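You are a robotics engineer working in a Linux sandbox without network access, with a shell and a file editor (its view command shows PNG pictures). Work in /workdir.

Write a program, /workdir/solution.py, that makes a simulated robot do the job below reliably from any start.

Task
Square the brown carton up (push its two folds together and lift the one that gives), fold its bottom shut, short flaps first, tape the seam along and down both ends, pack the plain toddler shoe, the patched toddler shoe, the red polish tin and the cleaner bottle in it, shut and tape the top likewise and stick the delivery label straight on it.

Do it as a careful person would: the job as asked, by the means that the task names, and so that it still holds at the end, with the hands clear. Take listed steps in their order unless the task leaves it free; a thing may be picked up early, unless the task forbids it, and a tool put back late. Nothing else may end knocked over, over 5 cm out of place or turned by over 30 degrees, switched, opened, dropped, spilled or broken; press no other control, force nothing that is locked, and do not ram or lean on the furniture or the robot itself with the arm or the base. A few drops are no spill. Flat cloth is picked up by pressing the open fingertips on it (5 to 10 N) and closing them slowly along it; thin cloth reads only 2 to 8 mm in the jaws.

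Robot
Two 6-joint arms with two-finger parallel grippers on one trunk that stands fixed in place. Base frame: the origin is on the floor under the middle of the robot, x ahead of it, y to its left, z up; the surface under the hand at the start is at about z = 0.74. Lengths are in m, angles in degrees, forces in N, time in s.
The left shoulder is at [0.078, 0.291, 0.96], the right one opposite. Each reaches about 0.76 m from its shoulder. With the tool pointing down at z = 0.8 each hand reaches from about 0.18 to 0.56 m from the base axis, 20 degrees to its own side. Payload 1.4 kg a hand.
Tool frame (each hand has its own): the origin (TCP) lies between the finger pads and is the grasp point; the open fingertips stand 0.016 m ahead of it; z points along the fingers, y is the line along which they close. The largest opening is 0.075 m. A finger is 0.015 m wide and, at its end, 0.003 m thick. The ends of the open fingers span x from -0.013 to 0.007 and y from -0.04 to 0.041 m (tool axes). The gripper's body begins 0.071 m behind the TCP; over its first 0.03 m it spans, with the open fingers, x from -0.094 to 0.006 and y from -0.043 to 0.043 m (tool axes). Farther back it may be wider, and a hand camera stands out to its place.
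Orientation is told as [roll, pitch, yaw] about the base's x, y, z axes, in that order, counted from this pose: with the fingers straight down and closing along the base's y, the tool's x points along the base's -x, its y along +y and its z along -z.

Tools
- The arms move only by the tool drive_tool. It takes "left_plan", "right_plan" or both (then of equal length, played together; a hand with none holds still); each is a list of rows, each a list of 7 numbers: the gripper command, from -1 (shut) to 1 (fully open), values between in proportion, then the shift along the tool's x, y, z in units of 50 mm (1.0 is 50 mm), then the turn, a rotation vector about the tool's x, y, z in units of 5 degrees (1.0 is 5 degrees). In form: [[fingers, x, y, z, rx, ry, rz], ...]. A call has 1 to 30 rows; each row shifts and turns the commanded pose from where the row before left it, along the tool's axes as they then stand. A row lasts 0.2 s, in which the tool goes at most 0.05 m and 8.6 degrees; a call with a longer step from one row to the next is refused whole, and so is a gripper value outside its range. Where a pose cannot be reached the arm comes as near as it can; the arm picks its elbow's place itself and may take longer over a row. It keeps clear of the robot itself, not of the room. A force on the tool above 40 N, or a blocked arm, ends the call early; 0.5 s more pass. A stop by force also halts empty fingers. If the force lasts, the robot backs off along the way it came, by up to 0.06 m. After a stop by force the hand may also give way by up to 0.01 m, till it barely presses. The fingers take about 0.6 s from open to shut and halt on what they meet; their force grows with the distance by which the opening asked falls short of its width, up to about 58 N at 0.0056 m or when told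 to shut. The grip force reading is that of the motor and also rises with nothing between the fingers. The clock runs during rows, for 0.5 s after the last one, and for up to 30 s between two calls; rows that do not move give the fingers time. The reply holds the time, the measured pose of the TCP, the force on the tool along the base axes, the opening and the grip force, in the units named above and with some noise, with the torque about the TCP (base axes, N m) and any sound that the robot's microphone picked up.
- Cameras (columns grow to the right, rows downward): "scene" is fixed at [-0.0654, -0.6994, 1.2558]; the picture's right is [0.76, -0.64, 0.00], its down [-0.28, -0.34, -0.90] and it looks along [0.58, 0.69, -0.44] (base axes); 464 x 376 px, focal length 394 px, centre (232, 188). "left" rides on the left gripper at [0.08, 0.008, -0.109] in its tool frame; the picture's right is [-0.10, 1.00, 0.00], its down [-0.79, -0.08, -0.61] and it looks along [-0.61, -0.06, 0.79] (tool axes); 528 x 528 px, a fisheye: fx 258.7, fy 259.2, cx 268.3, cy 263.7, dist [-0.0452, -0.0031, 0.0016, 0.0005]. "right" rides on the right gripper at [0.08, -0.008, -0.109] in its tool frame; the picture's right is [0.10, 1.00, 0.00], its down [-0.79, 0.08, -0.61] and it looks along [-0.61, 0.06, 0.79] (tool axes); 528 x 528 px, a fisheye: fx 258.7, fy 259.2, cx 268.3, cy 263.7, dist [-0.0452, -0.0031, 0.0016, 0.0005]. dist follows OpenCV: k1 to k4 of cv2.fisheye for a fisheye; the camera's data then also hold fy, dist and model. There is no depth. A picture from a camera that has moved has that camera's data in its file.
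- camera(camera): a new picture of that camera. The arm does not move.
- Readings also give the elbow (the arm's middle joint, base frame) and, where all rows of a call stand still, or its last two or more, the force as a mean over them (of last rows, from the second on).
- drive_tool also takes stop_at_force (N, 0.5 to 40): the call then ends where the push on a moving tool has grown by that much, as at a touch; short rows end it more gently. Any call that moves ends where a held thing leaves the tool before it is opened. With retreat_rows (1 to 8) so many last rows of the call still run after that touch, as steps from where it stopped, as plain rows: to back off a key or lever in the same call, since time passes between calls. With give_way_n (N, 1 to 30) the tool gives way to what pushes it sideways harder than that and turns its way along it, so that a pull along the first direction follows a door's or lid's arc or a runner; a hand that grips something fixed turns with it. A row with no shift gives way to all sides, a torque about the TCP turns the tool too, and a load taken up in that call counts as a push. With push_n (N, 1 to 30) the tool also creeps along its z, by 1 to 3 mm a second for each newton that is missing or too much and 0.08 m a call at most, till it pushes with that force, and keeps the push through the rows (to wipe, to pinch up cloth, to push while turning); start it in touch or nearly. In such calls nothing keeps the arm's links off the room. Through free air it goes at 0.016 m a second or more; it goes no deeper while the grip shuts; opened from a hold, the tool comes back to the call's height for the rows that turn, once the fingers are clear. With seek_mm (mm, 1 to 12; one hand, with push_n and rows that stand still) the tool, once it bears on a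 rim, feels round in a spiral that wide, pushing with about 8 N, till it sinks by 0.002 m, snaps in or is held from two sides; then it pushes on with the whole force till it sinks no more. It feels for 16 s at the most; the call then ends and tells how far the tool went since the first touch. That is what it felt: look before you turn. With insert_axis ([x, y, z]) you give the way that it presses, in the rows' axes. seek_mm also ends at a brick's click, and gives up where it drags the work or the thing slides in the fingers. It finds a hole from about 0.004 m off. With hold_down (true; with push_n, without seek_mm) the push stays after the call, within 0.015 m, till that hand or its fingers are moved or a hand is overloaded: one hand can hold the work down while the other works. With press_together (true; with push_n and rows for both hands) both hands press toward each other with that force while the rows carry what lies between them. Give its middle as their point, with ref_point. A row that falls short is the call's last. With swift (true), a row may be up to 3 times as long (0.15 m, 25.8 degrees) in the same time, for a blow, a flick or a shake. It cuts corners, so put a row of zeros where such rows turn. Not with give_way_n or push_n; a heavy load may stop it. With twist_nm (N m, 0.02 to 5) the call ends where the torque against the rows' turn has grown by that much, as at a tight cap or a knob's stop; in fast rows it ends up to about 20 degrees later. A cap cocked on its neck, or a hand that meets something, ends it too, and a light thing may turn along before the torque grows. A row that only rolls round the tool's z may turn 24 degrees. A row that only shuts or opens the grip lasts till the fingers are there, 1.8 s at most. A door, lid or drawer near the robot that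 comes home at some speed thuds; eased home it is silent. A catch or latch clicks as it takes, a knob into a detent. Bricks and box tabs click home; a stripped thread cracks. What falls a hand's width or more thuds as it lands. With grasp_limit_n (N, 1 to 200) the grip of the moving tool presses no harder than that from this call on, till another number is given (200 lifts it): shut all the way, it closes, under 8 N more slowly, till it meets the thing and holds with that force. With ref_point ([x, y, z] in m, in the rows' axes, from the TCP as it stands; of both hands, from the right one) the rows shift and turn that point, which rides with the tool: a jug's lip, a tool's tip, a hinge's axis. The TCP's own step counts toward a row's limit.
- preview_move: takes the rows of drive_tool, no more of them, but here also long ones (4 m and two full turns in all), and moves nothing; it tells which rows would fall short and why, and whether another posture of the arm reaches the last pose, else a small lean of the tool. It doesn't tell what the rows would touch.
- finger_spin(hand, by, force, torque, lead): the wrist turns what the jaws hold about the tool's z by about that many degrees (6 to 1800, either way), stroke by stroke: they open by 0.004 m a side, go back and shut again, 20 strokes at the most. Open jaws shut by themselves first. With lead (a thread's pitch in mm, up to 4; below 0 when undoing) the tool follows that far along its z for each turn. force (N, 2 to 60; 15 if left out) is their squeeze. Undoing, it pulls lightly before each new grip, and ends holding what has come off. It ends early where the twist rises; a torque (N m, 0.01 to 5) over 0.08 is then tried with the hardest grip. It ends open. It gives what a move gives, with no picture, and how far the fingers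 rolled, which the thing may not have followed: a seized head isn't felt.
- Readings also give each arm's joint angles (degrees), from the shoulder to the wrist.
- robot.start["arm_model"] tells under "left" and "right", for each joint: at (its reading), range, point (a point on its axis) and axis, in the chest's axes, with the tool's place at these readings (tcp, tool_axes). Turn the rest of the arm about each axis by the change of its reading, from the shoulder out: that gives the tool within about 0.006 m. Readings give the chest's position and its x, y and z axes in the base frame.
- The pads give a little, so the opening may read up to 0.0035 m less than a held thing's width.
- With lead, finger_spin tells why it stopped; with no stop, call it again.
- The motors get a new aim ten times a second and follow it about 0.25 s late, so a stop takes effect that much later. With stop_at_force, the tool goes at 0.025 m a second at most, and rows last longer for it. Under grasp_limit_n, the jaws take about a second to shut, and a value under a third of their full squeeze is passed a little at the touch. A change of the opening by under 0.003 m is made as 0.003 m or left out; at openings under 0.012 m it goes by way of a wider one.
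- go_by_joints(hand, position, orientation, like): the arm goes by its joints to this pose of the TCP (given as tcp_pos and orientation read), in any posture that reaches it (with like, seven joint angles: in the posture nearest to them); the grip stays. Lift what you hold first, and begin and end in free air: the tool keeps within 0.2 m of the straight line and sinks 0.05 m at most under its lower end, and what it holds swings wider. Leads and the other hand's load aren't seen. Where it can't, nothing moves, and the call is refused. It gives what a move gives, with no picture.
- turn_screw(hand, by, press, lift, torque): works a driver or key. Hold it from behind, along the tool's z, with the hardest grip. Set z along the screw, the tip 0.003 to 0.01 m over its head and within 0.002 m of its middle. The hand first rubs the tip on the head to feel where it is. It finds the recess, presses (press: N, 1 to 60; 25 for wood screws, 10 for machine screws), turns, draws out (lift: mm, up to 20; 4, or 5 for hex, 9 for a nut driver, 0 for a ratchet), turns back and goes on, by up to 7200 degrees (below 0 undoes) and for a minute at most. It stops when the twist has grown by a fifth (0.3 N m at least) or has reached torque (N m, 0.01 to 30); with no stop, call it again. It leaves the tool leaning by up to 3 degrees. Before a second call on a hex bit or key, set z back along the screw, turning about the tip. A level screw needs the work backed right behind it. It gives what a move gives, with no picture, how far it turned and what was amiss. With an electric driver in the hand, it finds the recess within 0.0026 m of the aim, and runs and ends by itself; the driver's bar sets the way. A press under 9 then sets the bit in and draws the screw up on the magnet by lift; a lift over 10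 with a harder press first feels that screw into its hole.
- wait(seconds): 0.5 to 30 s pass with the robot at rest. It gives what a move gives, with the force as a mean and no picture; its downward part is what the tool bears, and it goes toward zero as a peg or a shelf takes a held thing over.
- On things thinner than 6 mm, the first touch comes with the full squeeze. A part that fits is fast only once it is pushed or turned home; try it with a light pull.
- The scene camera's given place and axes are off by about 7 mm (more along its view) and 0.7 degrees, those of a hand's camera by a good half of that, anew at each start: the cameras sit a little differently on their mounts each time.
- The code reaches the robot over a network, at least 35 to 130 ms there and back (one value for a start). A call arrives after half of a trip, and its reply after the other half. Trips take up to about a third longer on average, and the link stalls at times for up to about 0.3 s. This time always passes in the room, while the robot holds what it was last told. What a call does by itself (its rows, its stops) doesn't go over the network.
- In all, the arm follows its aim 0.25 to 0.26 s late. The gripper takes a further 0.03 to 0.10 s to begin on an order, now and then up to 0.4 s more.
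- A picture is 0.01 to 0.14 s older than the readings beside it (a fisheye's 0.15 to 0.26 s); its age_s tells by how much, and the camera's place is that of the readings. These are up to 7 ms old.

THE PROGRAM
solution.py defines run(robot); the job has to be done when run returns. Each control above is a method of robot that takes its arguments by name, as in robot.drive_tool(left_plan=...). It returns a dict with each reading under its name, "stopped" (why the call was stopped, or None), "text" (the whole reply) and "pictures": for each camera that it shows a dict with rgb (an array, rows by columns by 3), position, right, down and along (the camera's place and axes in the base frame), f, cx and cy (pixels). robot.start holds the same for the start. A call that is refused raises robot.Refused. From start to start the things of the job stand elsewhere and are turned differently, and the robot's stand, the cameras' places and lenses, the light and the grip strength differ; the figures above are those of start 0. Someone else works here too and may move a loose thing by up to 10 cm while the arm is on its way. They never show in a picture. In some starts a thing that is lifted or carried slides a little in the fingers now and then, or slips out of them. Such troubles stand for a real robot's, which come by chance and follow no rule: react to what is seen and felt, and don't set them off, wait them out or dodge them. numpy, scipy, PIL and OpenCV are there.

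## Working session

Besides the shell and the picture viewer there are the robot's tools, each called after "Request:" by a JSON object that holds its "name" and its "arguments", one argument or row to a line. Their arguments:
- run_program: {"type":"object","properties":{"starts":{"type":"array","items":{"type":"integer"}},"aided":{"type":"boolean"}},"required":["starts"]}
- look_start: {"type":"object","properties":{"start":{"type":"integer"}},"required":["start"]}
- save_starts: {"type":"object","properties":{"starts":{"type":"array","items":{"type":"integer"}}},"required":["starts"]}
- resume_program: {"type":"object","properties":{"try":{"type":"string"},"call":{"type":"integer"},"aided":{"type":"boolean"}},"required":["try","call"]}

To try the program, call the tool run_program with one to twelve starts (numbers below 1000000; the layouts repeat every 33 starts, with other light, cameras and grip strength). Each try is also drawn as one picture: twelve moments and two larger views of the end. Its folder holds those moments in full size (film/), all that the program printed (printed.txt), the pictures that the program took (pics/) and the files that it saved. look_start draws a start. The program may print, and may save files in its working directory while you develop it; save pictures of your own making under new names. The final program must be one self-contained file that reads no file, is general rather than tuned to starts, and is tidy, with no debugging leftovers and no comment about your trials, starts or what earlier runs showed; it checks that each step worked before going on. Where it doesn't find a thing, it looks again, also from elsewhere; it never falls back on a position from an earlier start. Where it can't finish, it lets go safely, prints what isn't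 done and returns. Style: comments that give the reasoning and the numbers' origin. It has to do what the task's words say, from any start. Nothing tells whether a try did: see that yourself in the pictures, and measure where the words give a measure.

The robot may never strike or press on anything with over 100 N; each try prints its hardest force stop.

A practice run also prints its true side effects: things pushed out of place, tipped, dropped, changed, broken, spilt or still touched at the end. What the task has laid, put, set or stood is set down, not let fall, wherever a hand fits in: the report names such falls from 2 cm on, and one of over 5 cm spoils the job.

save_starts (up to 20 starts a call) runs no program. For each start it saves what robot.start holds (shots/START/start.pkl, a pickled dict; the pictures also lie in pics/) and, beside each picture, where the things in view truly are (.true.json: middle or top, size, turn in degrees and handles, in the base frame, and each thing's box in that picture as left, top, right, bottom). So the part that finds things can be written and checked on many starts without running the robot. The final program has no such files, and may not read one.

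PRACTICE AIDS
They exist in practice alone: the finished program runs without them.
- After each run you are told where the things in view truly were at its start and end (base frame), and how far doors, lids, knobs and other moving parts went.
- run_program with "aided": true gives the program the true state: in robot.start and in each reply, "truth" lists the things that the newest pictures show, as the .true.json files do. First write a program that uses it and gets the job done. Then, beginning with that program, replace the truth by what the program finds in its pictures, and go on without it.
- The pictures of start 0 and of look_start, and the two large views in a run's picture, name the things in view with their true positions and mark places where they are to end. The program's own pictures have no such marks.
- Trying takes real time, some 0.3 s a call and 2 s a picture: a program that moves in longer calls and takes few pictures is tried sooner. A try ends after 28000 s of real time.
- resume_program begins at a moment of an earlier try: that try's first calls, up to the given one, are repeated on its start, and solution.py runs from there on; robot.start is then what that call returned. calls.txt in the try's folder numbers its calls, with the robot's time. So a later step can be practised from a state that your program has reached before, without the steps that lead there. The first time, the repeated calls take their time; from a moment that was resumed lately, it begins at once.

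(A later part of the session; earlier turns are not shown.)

```bash
cd /workdir && cat fin/j_seal.py
```

```text
def on_flap(hinge, inward, r, angle, radius, gap, corner, push):
    """The hand with axes r and a fingertip's corner on the outer face of a flap that is folded in by an angle."""
    c, s = cs(angle)
    out = UP * s - inward * c
    return tipped(hinge + radius * (UP * c + inward * s) + (0.004 + gap) * out, r, corner).pressing(-push * out)


def flap_angle(rig, hand, corner, hinge, inward):
    """The angle of the flap under the fingertip."""
    arm = rig.pose(hand).at(corner) - hinge
    return math.degrees(math.atan2(arm @ inward, arm[2])) + 3


def spread_long(scene):
    """Bends both long flaps out by 12 degrees, of which a few stay: leaning in by 3, one bars the short flaps."""
    rig, carton = scene.rig, scene.carton
    box = carton.frame()

    def finger(h, how, out, up=0.0, push=0.0):
        tip = vec(0, -SIDE[h] * (SHORT - 0.003 + out), carton.height() - 0.016 + up)
        return (box @ tipped(tip, rot(vec(1, 0, 0), how[0]) @ leaning(180, how[1]))).pressing(-push * SIDE[h] * box.r[:, 1])

    how = {h: best(itertools.product((0, -12), (0, 15, 30, 45, 55)),
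                   lambda k: margin(h, finger(h, k, -0.025, 0.035), finger(h, k, 0.02)) / 6, "reach the long flaps") for h in HANDS}
    rig.fingers(left=0, right=0)
    rig.approach(**{h: finger(h, how[h], -0.025, 0.035) for h in HANDS})
    rig.settle(*HANDS)
    rig.move(speed=0.03, rest=5, **{h: [finger(h, how[h], -0.025), finger(h, how[h], 0), finger(h, how[h], 0.02, 0, 2)] for h in HANDS})
    watch("spread")  # dev
    rig.move(speed=0.05, **{h: [finger(h, how[h], -0.02), finger(h, how[h], -0.025, 0.035)] for h in HANDS})
    rig.park("left")
    scene.locate_carton("right")


def fold_short(scene):
    """Both short flaps at once, so that the pushes cancel. They spring back by 60 degrees, so they are taken to 150."""
    if scene.jammed or scene.carton.lower == SHUT:  # standing the carton up has left a flap leaning in
        spread_long(scene)
    rig, carton, scene.jammed = scene.rig, scene.carton, False
    box = carton.frame()
    inward = {h: -SIDE[h] * box.r[:, 0] for h in HANDS}
    hinge = {h: box.at((LONG * SIDE[h], -0.008, carton.below + WALL - 0.004)) for h in HANDS}

    def finger(h, skew, angle, push=0.0):
        # The ramp of the fingers bears down on the flap's edge: a level push would shear the carton flat.
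        lean = np.interp(angle, (0, 15, 30, 60, 90, 120, 135, 150, 165), (12, 14, 18, 27, 30, 27, 23, 17, 8))
        ahead = np.interp(angle, (30, 60, 90, 150), (40, 33, 24, 18))
        along = -(UP * cs(ahead)[0] + box.r[:, 1] * cs(ahead)[1]) * cs(lean)[0] + inward[h] * cs(lean)[1]
        corner = RAMP_END + (EDGE_END - RAMP_END) * np.interp(angle, (100, 125), (0, 1))
        return on_flap(hinge[h], inward[h], tool_axes(along, -inward[h]) @ rot_z(skew), angle, np.interp(angle, (90, 120), (0.064, 0.058)),
                       np.interp(angle, (0, 15, 30), (0.01, 0.006, 0)), corner, push)

    def fold(*steps, speed=0.03):
        rig.move(speed=speed, rest=2, **{h: [finger(h, skew[h], *step) for step in steps] for h in HANDS})
        angles = [flap_angle(rig, h, EDGE_END, hinge[h], inward[h]) for h in HANDS]
        watch(np.round(angles))  # dev
        return np.mean(angles)

    skew = {h: best((0, 10, 20, 30, -10), lambda k: 0.3 + margin(h, *(finger(h, k, a) for a in (0, 60, 90, 150))) / 16, "reach the short flaps")
            for h in HANDS}
    rig.fingers(left=0, right=0)
    rig.approach(**{h: finger(h, skew[h], 0).shifted(-0.03 * inward[h] + 0.01 * UP) for h in HANDS})
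    rig.settle(*HANDS)
    for steps in (((0, 0), (15, 0), (30, 1)), ((45, 2),), ((60, 3),), ((75, 3), (90, 3)), ((105, 3), (120, 3)), ((135, 3), (145, 3))):
        aim, reached = steps[-1][0], fold(*steps)
        if reached < aim - 20:
            scene.jammed = aim == 30
            rig.move(speed=0.05, **{h: finger(h, skew[h], min(reached, 90)).shifted(0.02 * UP - 0.02 * inward[h]) for h in HANDS})
            raise Trouble("the short flaps jam")
    while reached < 147.5 and aim < 160:
        aim += np.clip(149 - reached, 2, 6)
        reached = fold((aim, 3))
    rig.wait(15)  # the creases creep, which is worth another 10 degrees
    fold(*((angle,) for angle in (135, 120, 105, 90, 70)), speed=0.06)
    rig.move(speed=0.06, **{h: finger(h, skew[h], 45).shifted(0.065 * UP - 0.05 * inward[h]) for h in HANDS})
    scene.set_carton(Carton(carton.place, False, carton.lower, HALF_SHUT))
    rig.park("left")
    scene.locate_carton("right")
    if reached < 140:
        raise Trouble("the short flaps have not gone in")


def holding(box, top, up=0.0, push=0.0):
    """The open left hand across the seam, a finger on each long flap."""
    return (box @ tipped(vec(0.015, 0, top + up), leaning(180, 48), EDGE_END)).pressing(-push * UP)


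def holds_flaps(scene):
    return scene.hold is not None and np.linalg.norm(scene.rig.goal["left"].p - holding(scene.hold, scene.carton.height()).p) < 0.025


def fold_long(scene):
    """Folds both long flaps down and leaves the left hand holding them, for they would spring back by 45 degrees.

    The two pushes lie in one line and the right hand is open, with two points on its flap: else the carton spins.
    """
    if holds_flaps(scene):
        return
    rig, carton, scene.hold = scene.rig, scene.carton, None
    box, top = carton.frame(), carton.below + WALL + 0.002
    s, f = box.r[:, 0], box.r[:, 1]
    axes = {"left": box.r @ rot(vec(1, 0, 0), 12) @ leaning(180, 56), "right": box.r @ leaning(-90, 46)}
    corner = {"left": EDGE_END, "right": RAMP_END}

    def hinge(h, angle):
        return box.at((np.interp(angle, (60, 90), (0, 0.015 if h == "left" else -0.03)), -SHORT * SIDE[h], top - 0.002))

    def finger(h, angle, push=0.0, gap=0.0):
        return on_flap(hinge(h, angle), f * SIDE[h], axes[h], angle, 0.064, np.interp(angle, (0, 30, 90), (0.004, 0.001, -0.002)) + gap, corner[h], push)

    log("   long margins", {h: [round(margin(h, finger(h, a))) for a in (0, 45, 90)] for h in HANDS})
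    rig.fingers(left=0, right=0.07)
    rig.approach(**{h: finger(h, 0, gap=0.03) for h in HANDS})
    rig.move(speed=0.08, **{h: finger(h, 0, gap=0.012) for h in HANDS})
    rig.settle(*HANDS)
    rig.move(speed=0.03, **{h: [finger(h, 0), finger(h, 4, 2)] for h in HANDS})
    # A fingertip that sinks has less lever, and pushes the carton away: each is led by what it lags behind its path.
    lead = {h: np.zeros(3) for h in HANDS}
    for angle, push, keep_lead in ((10, 4, 1), (16, 6, 1), (22, 6, 1), (28, 6, 1), (35, 6, 1), (43, 6, 1), (52, 6, 0.9), (63, 6, 0.7), (76, 6, 0.5), (90, 7, 0)):
        rig.move(speed=0.03, rest=1, **{h: finger(h, angle, push).shifted(keep_lead * lead[h]) for h in HANDS})
        for h in HANDS:
            lag = finger(h, angle).at(corner[h]) - rig.pose(h).at(corner[h])
            lead[h] = np.clip(keep_lead * lead[h] + 0.9 * lag, -0.025, 0.025)
        angles = [flap_angle(rig, h, corner[h], hinge(h, 90), f * SIDE[h]) for h in HANDS]
        log("   angles", angle, np.round(angles), *(np.round(1000 * lead[h] @ box.r) for h in HANDS), tips(box, **corner))
    if max(abs(angle - 88) for angle in angles) > 11:
        raise Trouble("the long flaps have not gone down")
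    rig.grip["right"] = -1.0
    rig.move(speed=0.04, right=finger("right", 90, 7).shifted(-0.03 * s))
    for share in (0, 0.33, 0.66, 1):  # one left finger stays on its flap while the other crosses the seam
        rig.grip["left"] = 0.062 * share / 0.0375 - 1
        rig.move(speed=0.05, left=holding(box, top, 0.003, 4).shifted(-0.031 * (1 - share) * f))
    rig.move(speed=0.04, rest=2, left=holding(box, top, 0, 16))
    rig.move(speed=0.06, right=finger("right", 90, gap=0.03).shifted(-0.04 * s))
    scene.set_carton(Carton(carton.place, False, carton.lower, SHUT))
    if abs(box.local(scene.locate_carton("right").frame().p)[1]) > 0.02:
        raise Trouble("the carton has slid away under the holding hand")
    scene.hold = box


def check_gun(scene):
    """The gun's weight can pivot it between the pads. The red hub of its roll, right before the camera, tells."""
    picture = scene.look("right")
    picture.pose = GUN_WORK.pose @ scene.rig.arms["right"].mount
    view = View(picture, vec(0.09, 0.01, 0.04), 1, scene.on_table)

    def moved(x):
        return Pose(GUN_WORK.pose.p + (x[0], 0, 0), rot(vec(0, 1, 0), x[1])) @ Pose(-GUN_WORK.pose.p)

    def score(x):
        return view.score(placed_looks(HUB, moved(x))) / max(view.score(placed_looks([(HUB[0][0], counts(red=1, rest=1))], moved(x))), 1)

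    x, agrees = max((climb(score, (0, pivot), (0.004, 4), 4) for pivot in (-15, 0, 15, 30, 45)), key=lambda f: f[1])
    keep("held gun", [picture], None, x)  # dev
    log("   gun in hand", x.round(4), "q%.2f" % agrees)


def tape(scene):
    """One stroke of the gun: up the right end, along the seam, down the left end, and a tilt that cuts the tape.

    The tape sticks under 4 N or more, with a rip for each 2 cm; the carton slides at a third of what holds it down.
    The corners are felt for: there the soft wrist lets the roller swing round the edge.
    """
    rig, box, top = scene.rig, scene.carton.frame(), scene.carton.height() - 0.0005
    grip = take(scene, "right", "gun", lambda at: GUN_WORK)
    if not holds_flaps(scene):
        raise Trouble("the left hand has had to let the flaps go")
    s, end = box.r[:, 0], OUTSIDE[0] + ROLLER_RADIUS

    def gun(along, up, slope, ahead=0.0, down=0.0):
        """The roller's place from the top's middle, the handle's slope over the way ahead, and the push."""
        nose, back = -(s * cs(slope)[0] + UP * cs(slope)[1]), UP * cs(slope)[0] - s * cs(slope)[1]
        frame = tipped(box.at((along, 0, top + up)), np.column_stack([nose, back, cross(nose, back)]), ROLLER)
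        return (frame @ grip.pose).pressing(ahead * s - down * UP)

    def roll(*steps):
        rig.move(speed=0.025, spin=15, rest=1, right=[gun(*step) for step in steps])
        at = box.local((rig.pose("right") @ grip.pose.inverse()).at(ROLLER)) - top * UP
        log("   R", np.round(np.multiply(steps[-1][:2], 1000)).astype(int).tolist(), steps[-1][2:], "->", np.round(1000 * at).astype(int).tolist(), dict(rig.heard))
        return at[0], at[2]

    def aside(up, push=0.0):
        """The shut left fingers on the far flap, beside the gun's track: they keep the carton from sliding."""
        return (box @ tipped(vec(0.06, -0.06, top + up), leaning(135, 64) @ rot_z(-30), EDGE_END)).pressing(-push * UP)

    rig.travel("right", gun(-end - 0.035, -0.05, 102), speed=0.15)
    rig.settle("right")
    check_gun(scene)
    rig.move(left=holding(scene.hold, top, 0, 25))
    rig.heard.clear()
    near, up = roll((-end, -0.05, 102), (-end, -0.05, 102, 2.5))
    if max(abs(near + end), abs(roll((near, -0.05, 102, 7))[0] + end)) > 0.016:
        raise Trouble("the carton does not stand firm against the roller")
    roll((near, -0.024, 102, 7, -1))
    if not rig.heard["rip"]:
        roll((near - 0.03, -0.024, 102))
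        raise Trouble("the tape does not stick")
    for rise in np.arange(-0.018, 0.03, 0.005):
        along, lid = roll((near, rise, 102, 5.5, -1))
        if along > near + 0.018:
            break
    near_leg = rig.heard["rip"]
    along, lid = roll((near + 0.02, lid, 100, 0.5, 8), (near + 0.03, lid, 97, 1, 9), (near + 0.045, lid, 92, 1, 9))
    log(true_box(box))
    # The roller keeps the flaps shut now, and the left hand gets out of its way.
    rig.move(speed=0.06, left=[holding(scene.hold, top, 0, 6), holding(scene.hold, top, 0.025)])
    scene.hold = None
    rig.fingers(left=0)
    rig.move(speed=0.06, left=[aside(0.025), aside(0), aside(0, 24)])
    far = near + 2 * end
    along, lid = roll((-0.05, lid, 78, 1, 9), (0.03, lid, 62, 1, 9), (far - 0.045, lid, 48, 1, 8))
    for beyond in np.arange(-0.035, 0.04, 0.005):
        along, up = roll((far + beyond, lid, 45, 1, 7))
        if up < lid - 0.006:
            break
    seam, high, low = rig.heard["rip"] - near_leg, lid - 0.02, lid - 0.064
    # The flaps end 5 mm short of the wall. A push into that notch would make the roller climb back.
    for _ in range(3):
        high -= 0.006
        if roll((along, high, 37))[1] < lid - 0.02:
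            break
    far, up = roll((along, high, 36, -2.5))
    far, up = roll((far, high, 35, -3))
    roll((far, high, 35, -7))
    roll((far, low, 35, -7, 1))
    whole = min(near_leg, rig.heard["rip"] - near_leg - seam) >= 2 and seam >= 10 and not rig.heard["snap"]
    roll((far, low, 42, -5), (far, low, 54, -5))  # the blade meets the tape at 50 degrees
    roll((far, low, 50), (far + 0.037, low + 0.005, 50))
    log("   tape", near_leg, seam, dict(rig.heard), whole, true_box(box))
    rig.move(speed=0.06, left=[aside(0), aside(0.03)])
    rig.park("left")
    set_down(scene, "right", scene.rest)
    if not whole:
        raise Trouble("the strip of tape is not whole")


def label_axes(pitch, skew, side):
    """In the label's frame: jaws above and below it, pointing along it and down by `pitch`, the camera to one side."""
    return rot(vec(0, 1, 0), pitch) @ rot_z(skew) @ tool_axes(vec(1, 0, 0), vec(0, side, 0))


def see_label(scene, frame):
    """How the label lies in the plane of a frame, as seen by the right camera; None where it isn't there."""
    def model(x):
        return placed_looks(LABEL.looks, frame @ Pose((x[0], x[1], -FEEDER_TOP), rot_z(x[2])))

    pictures = []
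    for picture in itertools.islice(scene.views("right", frame.p, 0.24, 72), 3):
        pictures.append(picture)
        x, agrees = fit(pictures, model, (0, 0, 0), (0.012, 0.012, 8), scene.on_table)
        keep("held label", pictures, frame, x)  # dev
        log("   see label", x.round(3), "q%.2f" % agrees)
        if agrees > LABEL.sure:
            return Pose((x[0], x[1], 0), rot_z(x[2]))
    return None


def label_place(scene):
    """Amid the near top flap, clear of the tape."""
    return scene.carton.frame() @ Pose((0, 0.043, scene.carton.height()), rot_z(180))


def stick_label(scene):
    """The left hand draws the label by its free end and lays it on the near flap; the right one presses it on."""
    rig = scene.rig
    end = vec(-0.039, 0, 0)  # the fingertips' place on the label, 18 mm in from its end
    laying = ((-0.036, 0.1, 15), (-0.032, 0.06, 14), (-0.034, 0.04, 14), (-0.038, 0.025, 16), (-0.039, 0.015, 22))

    def drawing(pitch, skew, side):
        pinch = tipped(end + FEEDER_TOP * UP, label_axes(pitch, skew, side))
        return [feeder @ pinch.shifted(vec(x, 0, z)) for x, z in ((-0.033, 0.06), (-0.033, 0), (0, 0), (-0.015, 0.005), (-0.03, 0.03), (-0.04, 0.08))]

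    def laid(at, option, steps=laying):
        return [at @ tipped(vec(x, 0, up), label_axes(pitch, *option[1:])) for x, up, pitch in steps]

    def presser(x, y, up=0.0, push=0.0):
        return (goal @ tipped(vec(x, y, up), leaning(132, 36), EDGE_END)).pressing(-push * UP)

    rig.park("left")
    scene.locate_carton("right")
    rig.park("right")
    feeder = scene.locate("label", "left")
    rig.fingers(left=0.024, right=0)
    for _ in range(4):
        # The label is stiff: jaws that slope by over 30 degrees would lever it against the feeder.
        how = best(itertools.product((22, 30), (0, -10, 10, -20, 20, -30, 30, 45, -45), (1, -1)),
                   lambda k: min(rig.ease("left", drawing(*k), 0.024, "label"), margin("left", *laid(label_place(scene), k)) / 8), "reach the label")
        way = drawing(*how)
        rig.travel("left", way[0])  # from lower down the label is seen too much edge on
        if np.linalg.norm(scene.locate("label", "left", [scene.look("left")]).p - feeder.p) < 0.015:
            break
        feeder = scene.locate("label", "left")
    else:
        raise Trouble("the label's feeder does not stay in one place")
    rig.move(speed=0.06, left=way[1])
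    rig.settle("left")
    rig.move(speed=0.04, left=way[2])
    rig.settle("left")
    rig.fingers(rows=6, left=0)
    rig.move(speed=0.04, left=way[3:])
    in_hand = tipped(end, label_axes(-13, *how[1:])).inverse()  # it droops
    rig.load["left"] = Load(placed(in_hand, block_balls(Pose((0, 0, 0)), (0.057, 0.038, 0.015))))
    rig.travel("left", laid(label_place(scene), how)[0], speed=0.15)
    rig.move(speed=0.05, left=laid(label_place(scene), how)[1])
    rig.settle("left")
    rig.load["left"] = NO_LOAD
    slipped = see_label(scene, rig.pose("left") @ in_hand)
    if slipped is None:
        raise Trouble("the label is not in the fingers")
    goal = label_place(scene)
    rig.move(speed=0.03, rest=2, left=laid(goal @ slipped.inverse(), how)[1:])
    rig.travel("right", presser(0.045, 0, 0.03))
    rig.move(speed=0.04, right=[presser(0.045, 0), presser(0.045, 0, 0, 6), presser(0.02, 0, 0, 6)])
    rig.fingers(left=0.016)
    rig.move(speed=0.04, left=laid(goal @ slipped.inverse(), how, ((-0.07, 0.015, 22), (-0.12, 0.04, 22))))
    rig.move(speed=0.05, right=[presser(0.02, 0), presser(0.02, 0, 0.02)])
    rig.park("left")
    for x, y in itertools.product((0.045, 0.0, -0.025, -0.047), (0, 0.027, -0.027)):  # dabs: a stroke would drag the carton along
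        rig.move(speed=0.06, right=[presser(x, y, 0.02), presser(x, y), presser(x, y, 0, 6), presser(x, y), presser(x, y, 0.02)])


def check_label(scene):
    lies = see_label(scene, label_place(scene))
    log("   label", peek("label", label_place(scene)))
    if lies is None or abs(heading(lies.r[:, 0])) > 8:
        raise Trouble("the label does not lie straight on the carton")
```

```bash
cd /workdir && cat fin/h_goods.py fin/k_job.py
```

```text
def tipped(place, r, corner=FINGERTIP):
    """The hand's pose with axes r that has a corner of its fingertips at a place."""
    return Pose(place - r @ corner, r)


def leaning(direction, lean):
    """Tool axes: fingers down, their ramp facing a direction, then pointing that way by `lean` degrees."""
    return rot_z(direction) @ rot(vec(0, 1, 0), -lean) @ FINGERS_DOWN


def clear_of(pose, by=0.06):
    """Where the hand comes from, and goes back to."""
    return pose.shifted(by * unit(UP - pose.r[:, 2]))


def best(options, merit, what):
    """The first option of full merit (1), else the best one; it needs more than 0."""
    found, most = None, 0.0
    for option in options:
        value = merit(option)
        if value > most:
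            found, most = option, value
        if most >= 1:
            break
    if found is None:
        raise Trouble(f"no way is found to {what}")
    log("   best", what, found if not isinstance(found, Pose) and len(str(found)) < 60 else "", round(most, 2))
    return found


# How a thing is held: the hand's pose in the thing's frame, the opening to come with, the least and the most
# that the jaws read on it, and their force.
Grip = collections.namedtuple("Grip", "pose opening widths force")
PAD, PAD_TIP = vec(-0.009, 0, 0), vec(-0.003, 0, 0.011)  # the pads' middle, and their end


def shoe_grip(side, ramp, lean):
    """A shoe's sides taper, and it slips from a grip across them. So one finger goes inside and pinches the collar;
    with the hand tilted by 13 degrees, as the collar is, the shoe stays level."""
    tip = vec(-0.043 if ramp == 0 else -0.037, 0.02 * side, 0.02)
    return Grip(tipped(tip, rot(vec(1, 0, 0), 13 * side) @ leaning(ramp, lean)), 0.029, (0.0012, 0.012), 35)


def round_grip(name, direction, lean):
    """Far off, the hand leans so much that its camera nears the table: then it takes the tin with its tips, the bottle by its cap."""
    if name == "tin":
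        height, width, point = (0.02, 0.058, PAD) if lean <= 52 else (0.016, 0.058, PAD_TIP)
    else:
        height, width, point = (0.05 if lean else 0.064, 0.038, PAD) if lean <= 60 else (0.08, 0.024, PAD_TIP)
    return Grip(tipped(height * UP, leaning(direction, lean), point), 0.075, (width - 0.006, width + 0.003), 20)


# The gun is carried with the camera behind it. For taping the camera has to be on the nose's side, and the grip
# near the gun's weight, 4.5 N.
GUN_CARRY = Grip(Pose((0, 0, 0.031), leaning(0, 0)), 0.06, (0.015, 0.026), 200)
GUN_WORK = GUN_CARRY._replace(pose=Pose((0.035, 0, 0.029), leaning(180, 0)))
ROLLER, ROLLER_RADIUS = vec(0.229, -0.033, 0.029), 0.008  # as felt against the carton, with the give of the grip


def all_grips(name):
    """The ways to hold a thing, the steadier ones first."""
    if name == "gun":
        return [GUN_CARRY, GUN_WORK] + [GUN_CARRY._replace(pose=tipped(0.028 * UP, leaning(0, lean), PAD)) for lean in (20, 35, 48)]
    if "shoe" in name:
        return [shoe_grip(side, ramp, lean) for lean in (0, 10, 20, 30) for ramp in (0, 180) for side in (1, -1)]
    leans = (0, 20, 35, 45, 52, 55) if name == "tin" else (0, 20, 35, 45, 52, 60, 68, 75)
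    return [round_grip(name, direction, lean) for lean in leans for direction in range(0, 360, 15 if lean < 50 else 5)]


def grip_ease(scene, hand, name, at, grip):
    pose = at @ grip.pose
    return scene.rig.ease(hand, [pose, clear_of(pose)], grip.opening, name)


def take(scene, hand, name, choose):
    """Grips a thing and lifts it; `choose` gives the grip for the place where it is found. Returns that grip."""
    rig = scene.rig
    at = scene.locate(name, hand)
    for _ in range(5):
        grip = choose(at)
        rig.fingers(**{hand: grip.opening})
        rig.travel(hand, clear_of(at @ grip.pose))
        rig.settle(hand)
        # Someone may have moved it meanwhile: go on only if it is still before the fingers.
        at = scene.locate(name, hand, [scene.look(hand)])
        pose = at @ grip.pose
        if np.linalg.norm(clear_of(pose).p - rig.goal[hand].p) < 0.012 and np.linalg.norm(turn_between(pose.r, rig.goal[hand].r)) < 10:
            break
    else:
        raise Trouble(f"the {name} does not stay in one place")
    rig.move(speed=0.05, rest=1, **{hand: [clear_of(pose), pose]})
    with contextlib.suppress(Trouble):  # the pinch may lever a shoe against the table for a moment; the grip's width decides
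        rig.fingers(rows=7, force=grip.force, **{hand: 0})
    check_grip(rig, hand, name, grip)
    scene.remove(name)
    note_held(scene, hand, name, grip)
    rig.move(speed=0.06, **{hand: pose.shifted(0.045 * UP)})
    check_grip(rig, hand, name, grip)
    return grip


def note_held(scene, hand, name, grip):
    inverse = grip.pose.inverse()
    load = Load(placed(inverse, bulk_balls(THINGS[name], Pose((0, 0, 0)))))
    if name == "gun":
        load = load._replace(weight=4.5, middle=inverse.at((0.11, 0.015, 0.029)), point=inverse.at(ROLLER))
    scene.rig.load[hand], scene.held[hand] = load, (name, grip)


def check_grip(rig, hand, name, grip):
    if not grip.widths[0] < rig.opening(hand) < grip.widths[1]:
        raise Trouble(f"the {name} is not in the {hand} hand as it should be")


def release(scene, hand, opening):
    scene.rig.load[hand], scene.held[hand] = NO_LOAD, None
    scene.rig.fingers(rows=4, **{hand: opening})


def set_down(scene, hand, to):
    rig, (name, grip) = scene.rig, scene.held[hand]
    pose = to @ grip.pose
    rig.travel(hand, pose.shifted(0.04 * UP), speed=0.15)
    rig.settle(hand)
    check_grip(rig, hand, name, grip)
    rig.move(speed=0.06, **{hand: pose.shifted(0.012 * UP)})
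    rig.load[hand] = rig.load[hand]._replace(weight=0.0)  # the table takes it over
    rig.move(speed=0.03, rest=2, **{hand: pose.shifted(0.004 * ("shoe" in name) * UP)})  # a shoe sags in the pinch
    scene.put(name, (*to.p[:2], heading(to.r[:, 0])))
    release(scene, hand, min(grip.opening, 0.022) if "shoe" in name else grip.opening)
    rig.move(speed=0.08, **{hand: clear_of(pose)})


def fits(scene, name, at, room):
    """Whether a thing can stand there: on the table, and with that much room to the other things."""
    balls = bulk_balls(THINGS[name], at)
    feet = balls[-len(balls) // 2:] if name == "gun" else balls  # the gun's handle may overhang
    return (np.all((feet[:, :2] > (scene.edge + 0.025, scene.ends[0] + 0.025)) & (feet[:, :2] < (scene.back, scene.ends[1] - 0.04)))
            and scene.rig.room(balls, "table", name) > room)


def carry(scene, hand, name, places):
    """Brings a thing to the first of these places that the hand gets to with ease."""
    plan = {}

    def choose(at):
        def merit(grip):
            ease = grip_ease(scene, hand, name, at, grip)
            if ease > 0:
                kind = tuple(np.round(grip.pose.r[2], 3)) if name in ("tin", "bottle") else id(grip)
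                if kind not in arrivals:
                    arrivals[kind] = arrival(grip)
                ease = min(ease, arrivals[kind][0])
            return ease

        def arrival(grip):
            found = (0.0, None)
            for to in places:
                for turn in (0, 25, -25, 50, -50) if name in ("tin", "bottle") else (None,):
                    if turn is not None:  # a round thing may arrive turned any way
                        to = level(*to.p[:2], heading(to.p - arm_base(hand)) + turn - heading(-grip.pose.r[:, 0]))
                    found = max(found, (grip_ease(scene, hand, name, to, grip), to), key=lambda f: f[0])
                    if found[0] >= 1:
                        return found
            return found

        arrivals = {}
        grip = best(all_grips(name), merit, f"carry the {name}")
        plan["to"] = arrival(grip)[1]
        return grip

    take(scene, hand, name, choose)
    set_down(scene, hand, plan["to"])


def places_near(at, reach, step, turns):
    """Places round one, the nearest first; 10 degrees of turn count as 1 cm."""
    steps = np.arange(-reach, reach + 1e-6, step)
    ways = sorted(itertools.product(steps, steps, turns), key=lambda w: math.hypot(w[0], w[1]) + abs(w[2]) / 1000)
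    return (level(at.p[0] + x, at.p[1] + y, heading(at.r[:, 0]) + turn) for x, y, turn in ways)


def lowering(name):
    """How the right hand packs a thing: its grips, its way down in the carton's frame, and the opening that frees it.

    The floor is 228 by 158 mm. The shoes lie along the long walls, the tin at their heels, and the bottle stands
    in the lane between them. The hand is tilted toward the robot so that the wrist's motor clears the far flap.
    """
    def way(r, *steps):
        return [tipped(vec(s, f, z), rot(vec(1, 0, 0), -tilt) @ r) for s, f, z, tilt in steps]

    directions = sorted(range(-180, 180, 15), key=lambda d: abs(d - 20))
    if name == "plain shoe":
        return [shoe_grip(-1, 0, 0)], way(leaning(0, 0), (-0.025, -0.03, 0.255, 24), (-0.005, -0.045, 0.13, 27),
                                          (-0.005, -0.058, 0.05, 27), (-0.005, -0.0645, 0.039, 27)), 0.016
    if name == "patched shoe":
        return [shoe_grip(-1, 0, 0)], way(leaning(0, 0), (-0.025, -0.005, 0.255, 10), (-0.005, 0.008, 0.13, 7),
                                          (-0.005, 0.02, 0.045, 3), (-0.005, 0.026, 0.03, 2)), 0.02
    if name == "tin":
        return [round_grip(name, d, 35) for d in directions], way(leaning(180, 35), (-0.068, 0, 0.24, 10), (-0.068, -0.002, 0.08, 10),
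                                                                  (-0.072, -0.004, 0.03, 10), (-0.078, -0.004, 0.017, 10)), 0.068
    return [round_grip(name, d, 0) for d in directions], way(leaning(180, 0), (0.004, -0.01, 0.275, 14), (0.004, 0, 0.13, 4),
                                                             (0.004, 0, 0.07, 0), (0.004, 0, 0.057, 0)), 0.052


def seen_in_carton(scene, name, at, pictures):
    """Whether the pictures show a thing about there, on the carton's floor. Its shade takes off some colour."""
    def model(x):
        return placed_looks(THINGS[name].looks, level(*x).shifted(0.008 * UP))

    x, agrees = fit(pictures, model, (*at.p[:2], heading(at.r[:, 0])), (0.008, 0.008, 8), scene.on_table, halvings=2)
    keep("packed " + name, pictures, at, x)  # dev
    log("   seen", name, "q%.2f" % agrees)
    return True or agrees > THINGS[name].sure / 2


def pack(scene, name):
    """The left hand can't reach into the carton, nor the right one to the goods: the table between them is the relay."""
    rig, (grips, way, opening) = scene.rig, lowering(name)
    lies = level(*scene.places[name])

    def ease(at):
        return max(grip_ease(scene, "right", name, at, grip) for grip in grips[:7])

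    if np.all(abs(scene.carton.frame().local(lies.p)[:2]) < (LONG, SHORT)):  # it has slipped from the fingers over the carton
        if seen_in_carton(scene, name, lies, list(itertools.islice(scene.views("right", lies.p, 0.33, 85), 2))):
            return scene.remove(name)
        lies = scene.locate(name, "right")
    if ease(lies) < 0.6:
        rig.park("right")
        turns = (0, -15, 15, -30, 30, 45) if "shoe" in name else (0,)
        relays = (at for at in places_near(scene.spot(*RELAY), 0.06, 0.02, turns) if fits(scene, name, at, 0.02) and ease(at) > 0.8)
        carry(scene, "left", name, list(itertools.islice(relays, 60)))
    rig.park("left")
    box = scene.locate_carton("right").frame()
    grip = take(scene, "right", name, lambda at: best(grips, lambda g: grip_ease(scene, "right", name, at, g), f"grip the {name}"))
    way = [box @ pose for pose in way]
    rig.travel("right", way[0], speed=0.15)
    rig.settle("right")
    check_grip(rig, "right", name, grip)
    rig.move(speed=0.06, right=way[1:-1])
    with contextlib.suppress(Trouble):  # it may come to rest a little early
        rig.move(speed=0.03, rest=1, right=way[-1])
    release(scene, "right", opening)
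    lies = way[-1] @ grip.pose.inverse()
    scene.places[name] = vec(*lies.p[:2], heading(lies.r[:, 0]))
    rig.move(speed=0.08, right=[way[-1].shifted(-0.025 * way[-1].r[:, 2]), way[1], way[0]])
    log("   packed", peek(name, box))
    if not seen_in_carton(scene, name, lies, [scene.look("right")]):
        raise Trouble(f"the {name} is not to be seen in the carton")


def put_gun_back(scene):
    if scene.home is None:
        return
    if np.linalg.norm(level(*scene.places["gun"]).p - scene.home.p) > 0.01 or abs(wrap(scene.places["gun"][2] - heading(scene.home.r[:, 0]))) > 5:
        scene.rig.park("left")
        carry(scene, "right", "gun", list(places_near(scene.home, 0.01, 0.01, (0, -8, 8))))


# Each step: what it does, the function and its further arguments, and how many steps to go back if it fails.
STEPS = (("look round", (Scene.survey,), 0),
         ("put the tape gun aside", (put_gun_aside,), 0),
         ("put the goods aside", (put_goods_aside,), 0),
         ("slide the flat carton into reach", (slide_flat,), 0),
         ("square the carton up", (square_up,), 1),
         ("stand it bottom up", (stand_up, FIRST_STAND), 0),
         ("fold the short bottom flaps", (fold_short,), 0),
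         ("bring it between the hands", (shift, SEALING), 0),
         ("fold the long bottom flaps", (fold_long,), 0),
         ("tape the bottom", (tape,), 1),
         ("tip the carton over", (tip_over,), 0),
         ("stand it upright", (stand_up, PACKING), 0),
         *((f"pack the {name}", (pack, name), 0) for name in GOODS),
         ("bring the carton between the hands", (shift, SEALING), 0),
         ("fold the short top flaps", (fold_short,), 0),
         ("set it straight again", (shift, SEALING), 0),
         ("fold the long top flaps", (fold_long,), 0),
         ("tape the top", (tape,), 1),
         ("stick the label on", (stick_label,), 0),
         ("see that the label lies straight", (check_label,), 0),
         ("put the tape gun back", (put_gun_back,), 0),
         ("take the hands away", (lambda scene: scene.rig.park(*HANDS),), 0))


def let_go(scene):
    """After a setback: draws the hands back, puts down what they still hold, and parks them; one that holds flaps down stays."""
    rig = scene.rig

    def loosen(h):
        if scene.held[h]:
            name, grip = scene.held[h]
            rig.fingers(rows=5, force=grip.force, **{h: 0})
            if grip.widths[0] < rig.opening(h) < grip.widths[1]:
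                return
            under = rig.pose(h) @ grip.pose.inverse()
            scene.put(name, (*under.p[:2], heading(under.r[:, 0])))  # it has fallen about there
        release(scene, h, max(rig.opening(h) + 0.012, 0.02))

    def draw_back(h):
        if np.linalg.norm(rig.pose(h).p - PARKED[h].p) > 0.03:
            rig.move(speed=0.05, **{h: clear_of(rig.pose(h), 0.03)})

    def unload(h):
        if scene.held[h]:
            name, grip = scene.held[h]
            set_down(scene, h, best(places_near(level(*scene.places[name]), 0.12, 0.02, (0, -20, 20)),
                                    lambda at: fits(scene, name, at, 0.01) and grip_ease(scene, h, name, at, grip), f"put the {name} down"))

    for action, hand in itertools.product((loosen, draw_back, unload, rig.park), ("right",) if holds_flaps(scene) else HANDS):
        with contextlib.suppress(Trouble, rig.robot.Refused):
            action(hand)
    if scene.carton:
        with contextlib.suppress(Trouble, rig.robot.Refused):
            scene.locate_carton("right")


def run(robot):
    robot = spied(robot)  # dev
    scene, done, setbacks = Scene(Rig(robot)), 0, collections.Counter()
    done = resumed(scene)  # dev
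    while done < len(STEPS):
        what, (step, *arguments), back = STEPS[done]
        if checkpoint(scene, done): return  # dev
        try:
            step(scene, *arguments)
            done += 1
        except (Trouble, robot.Refused) as trouble:
            print(f"Trying to {what}: {trouble}")
            if halted(scene, trouble): return  # dev
            setbacks[done] += 1
            if setbacks[done] > 3:
                scene.hold = None
                # The last two steps tidy up, and are still tried.
                following = max(done + 1, len(STEPS) - 2)
                print("Not done:", "; ".join(what for what, _, _ in STEPS[done:following]))
                done = following
            else:
                done -= back
            let_go(scene)
```

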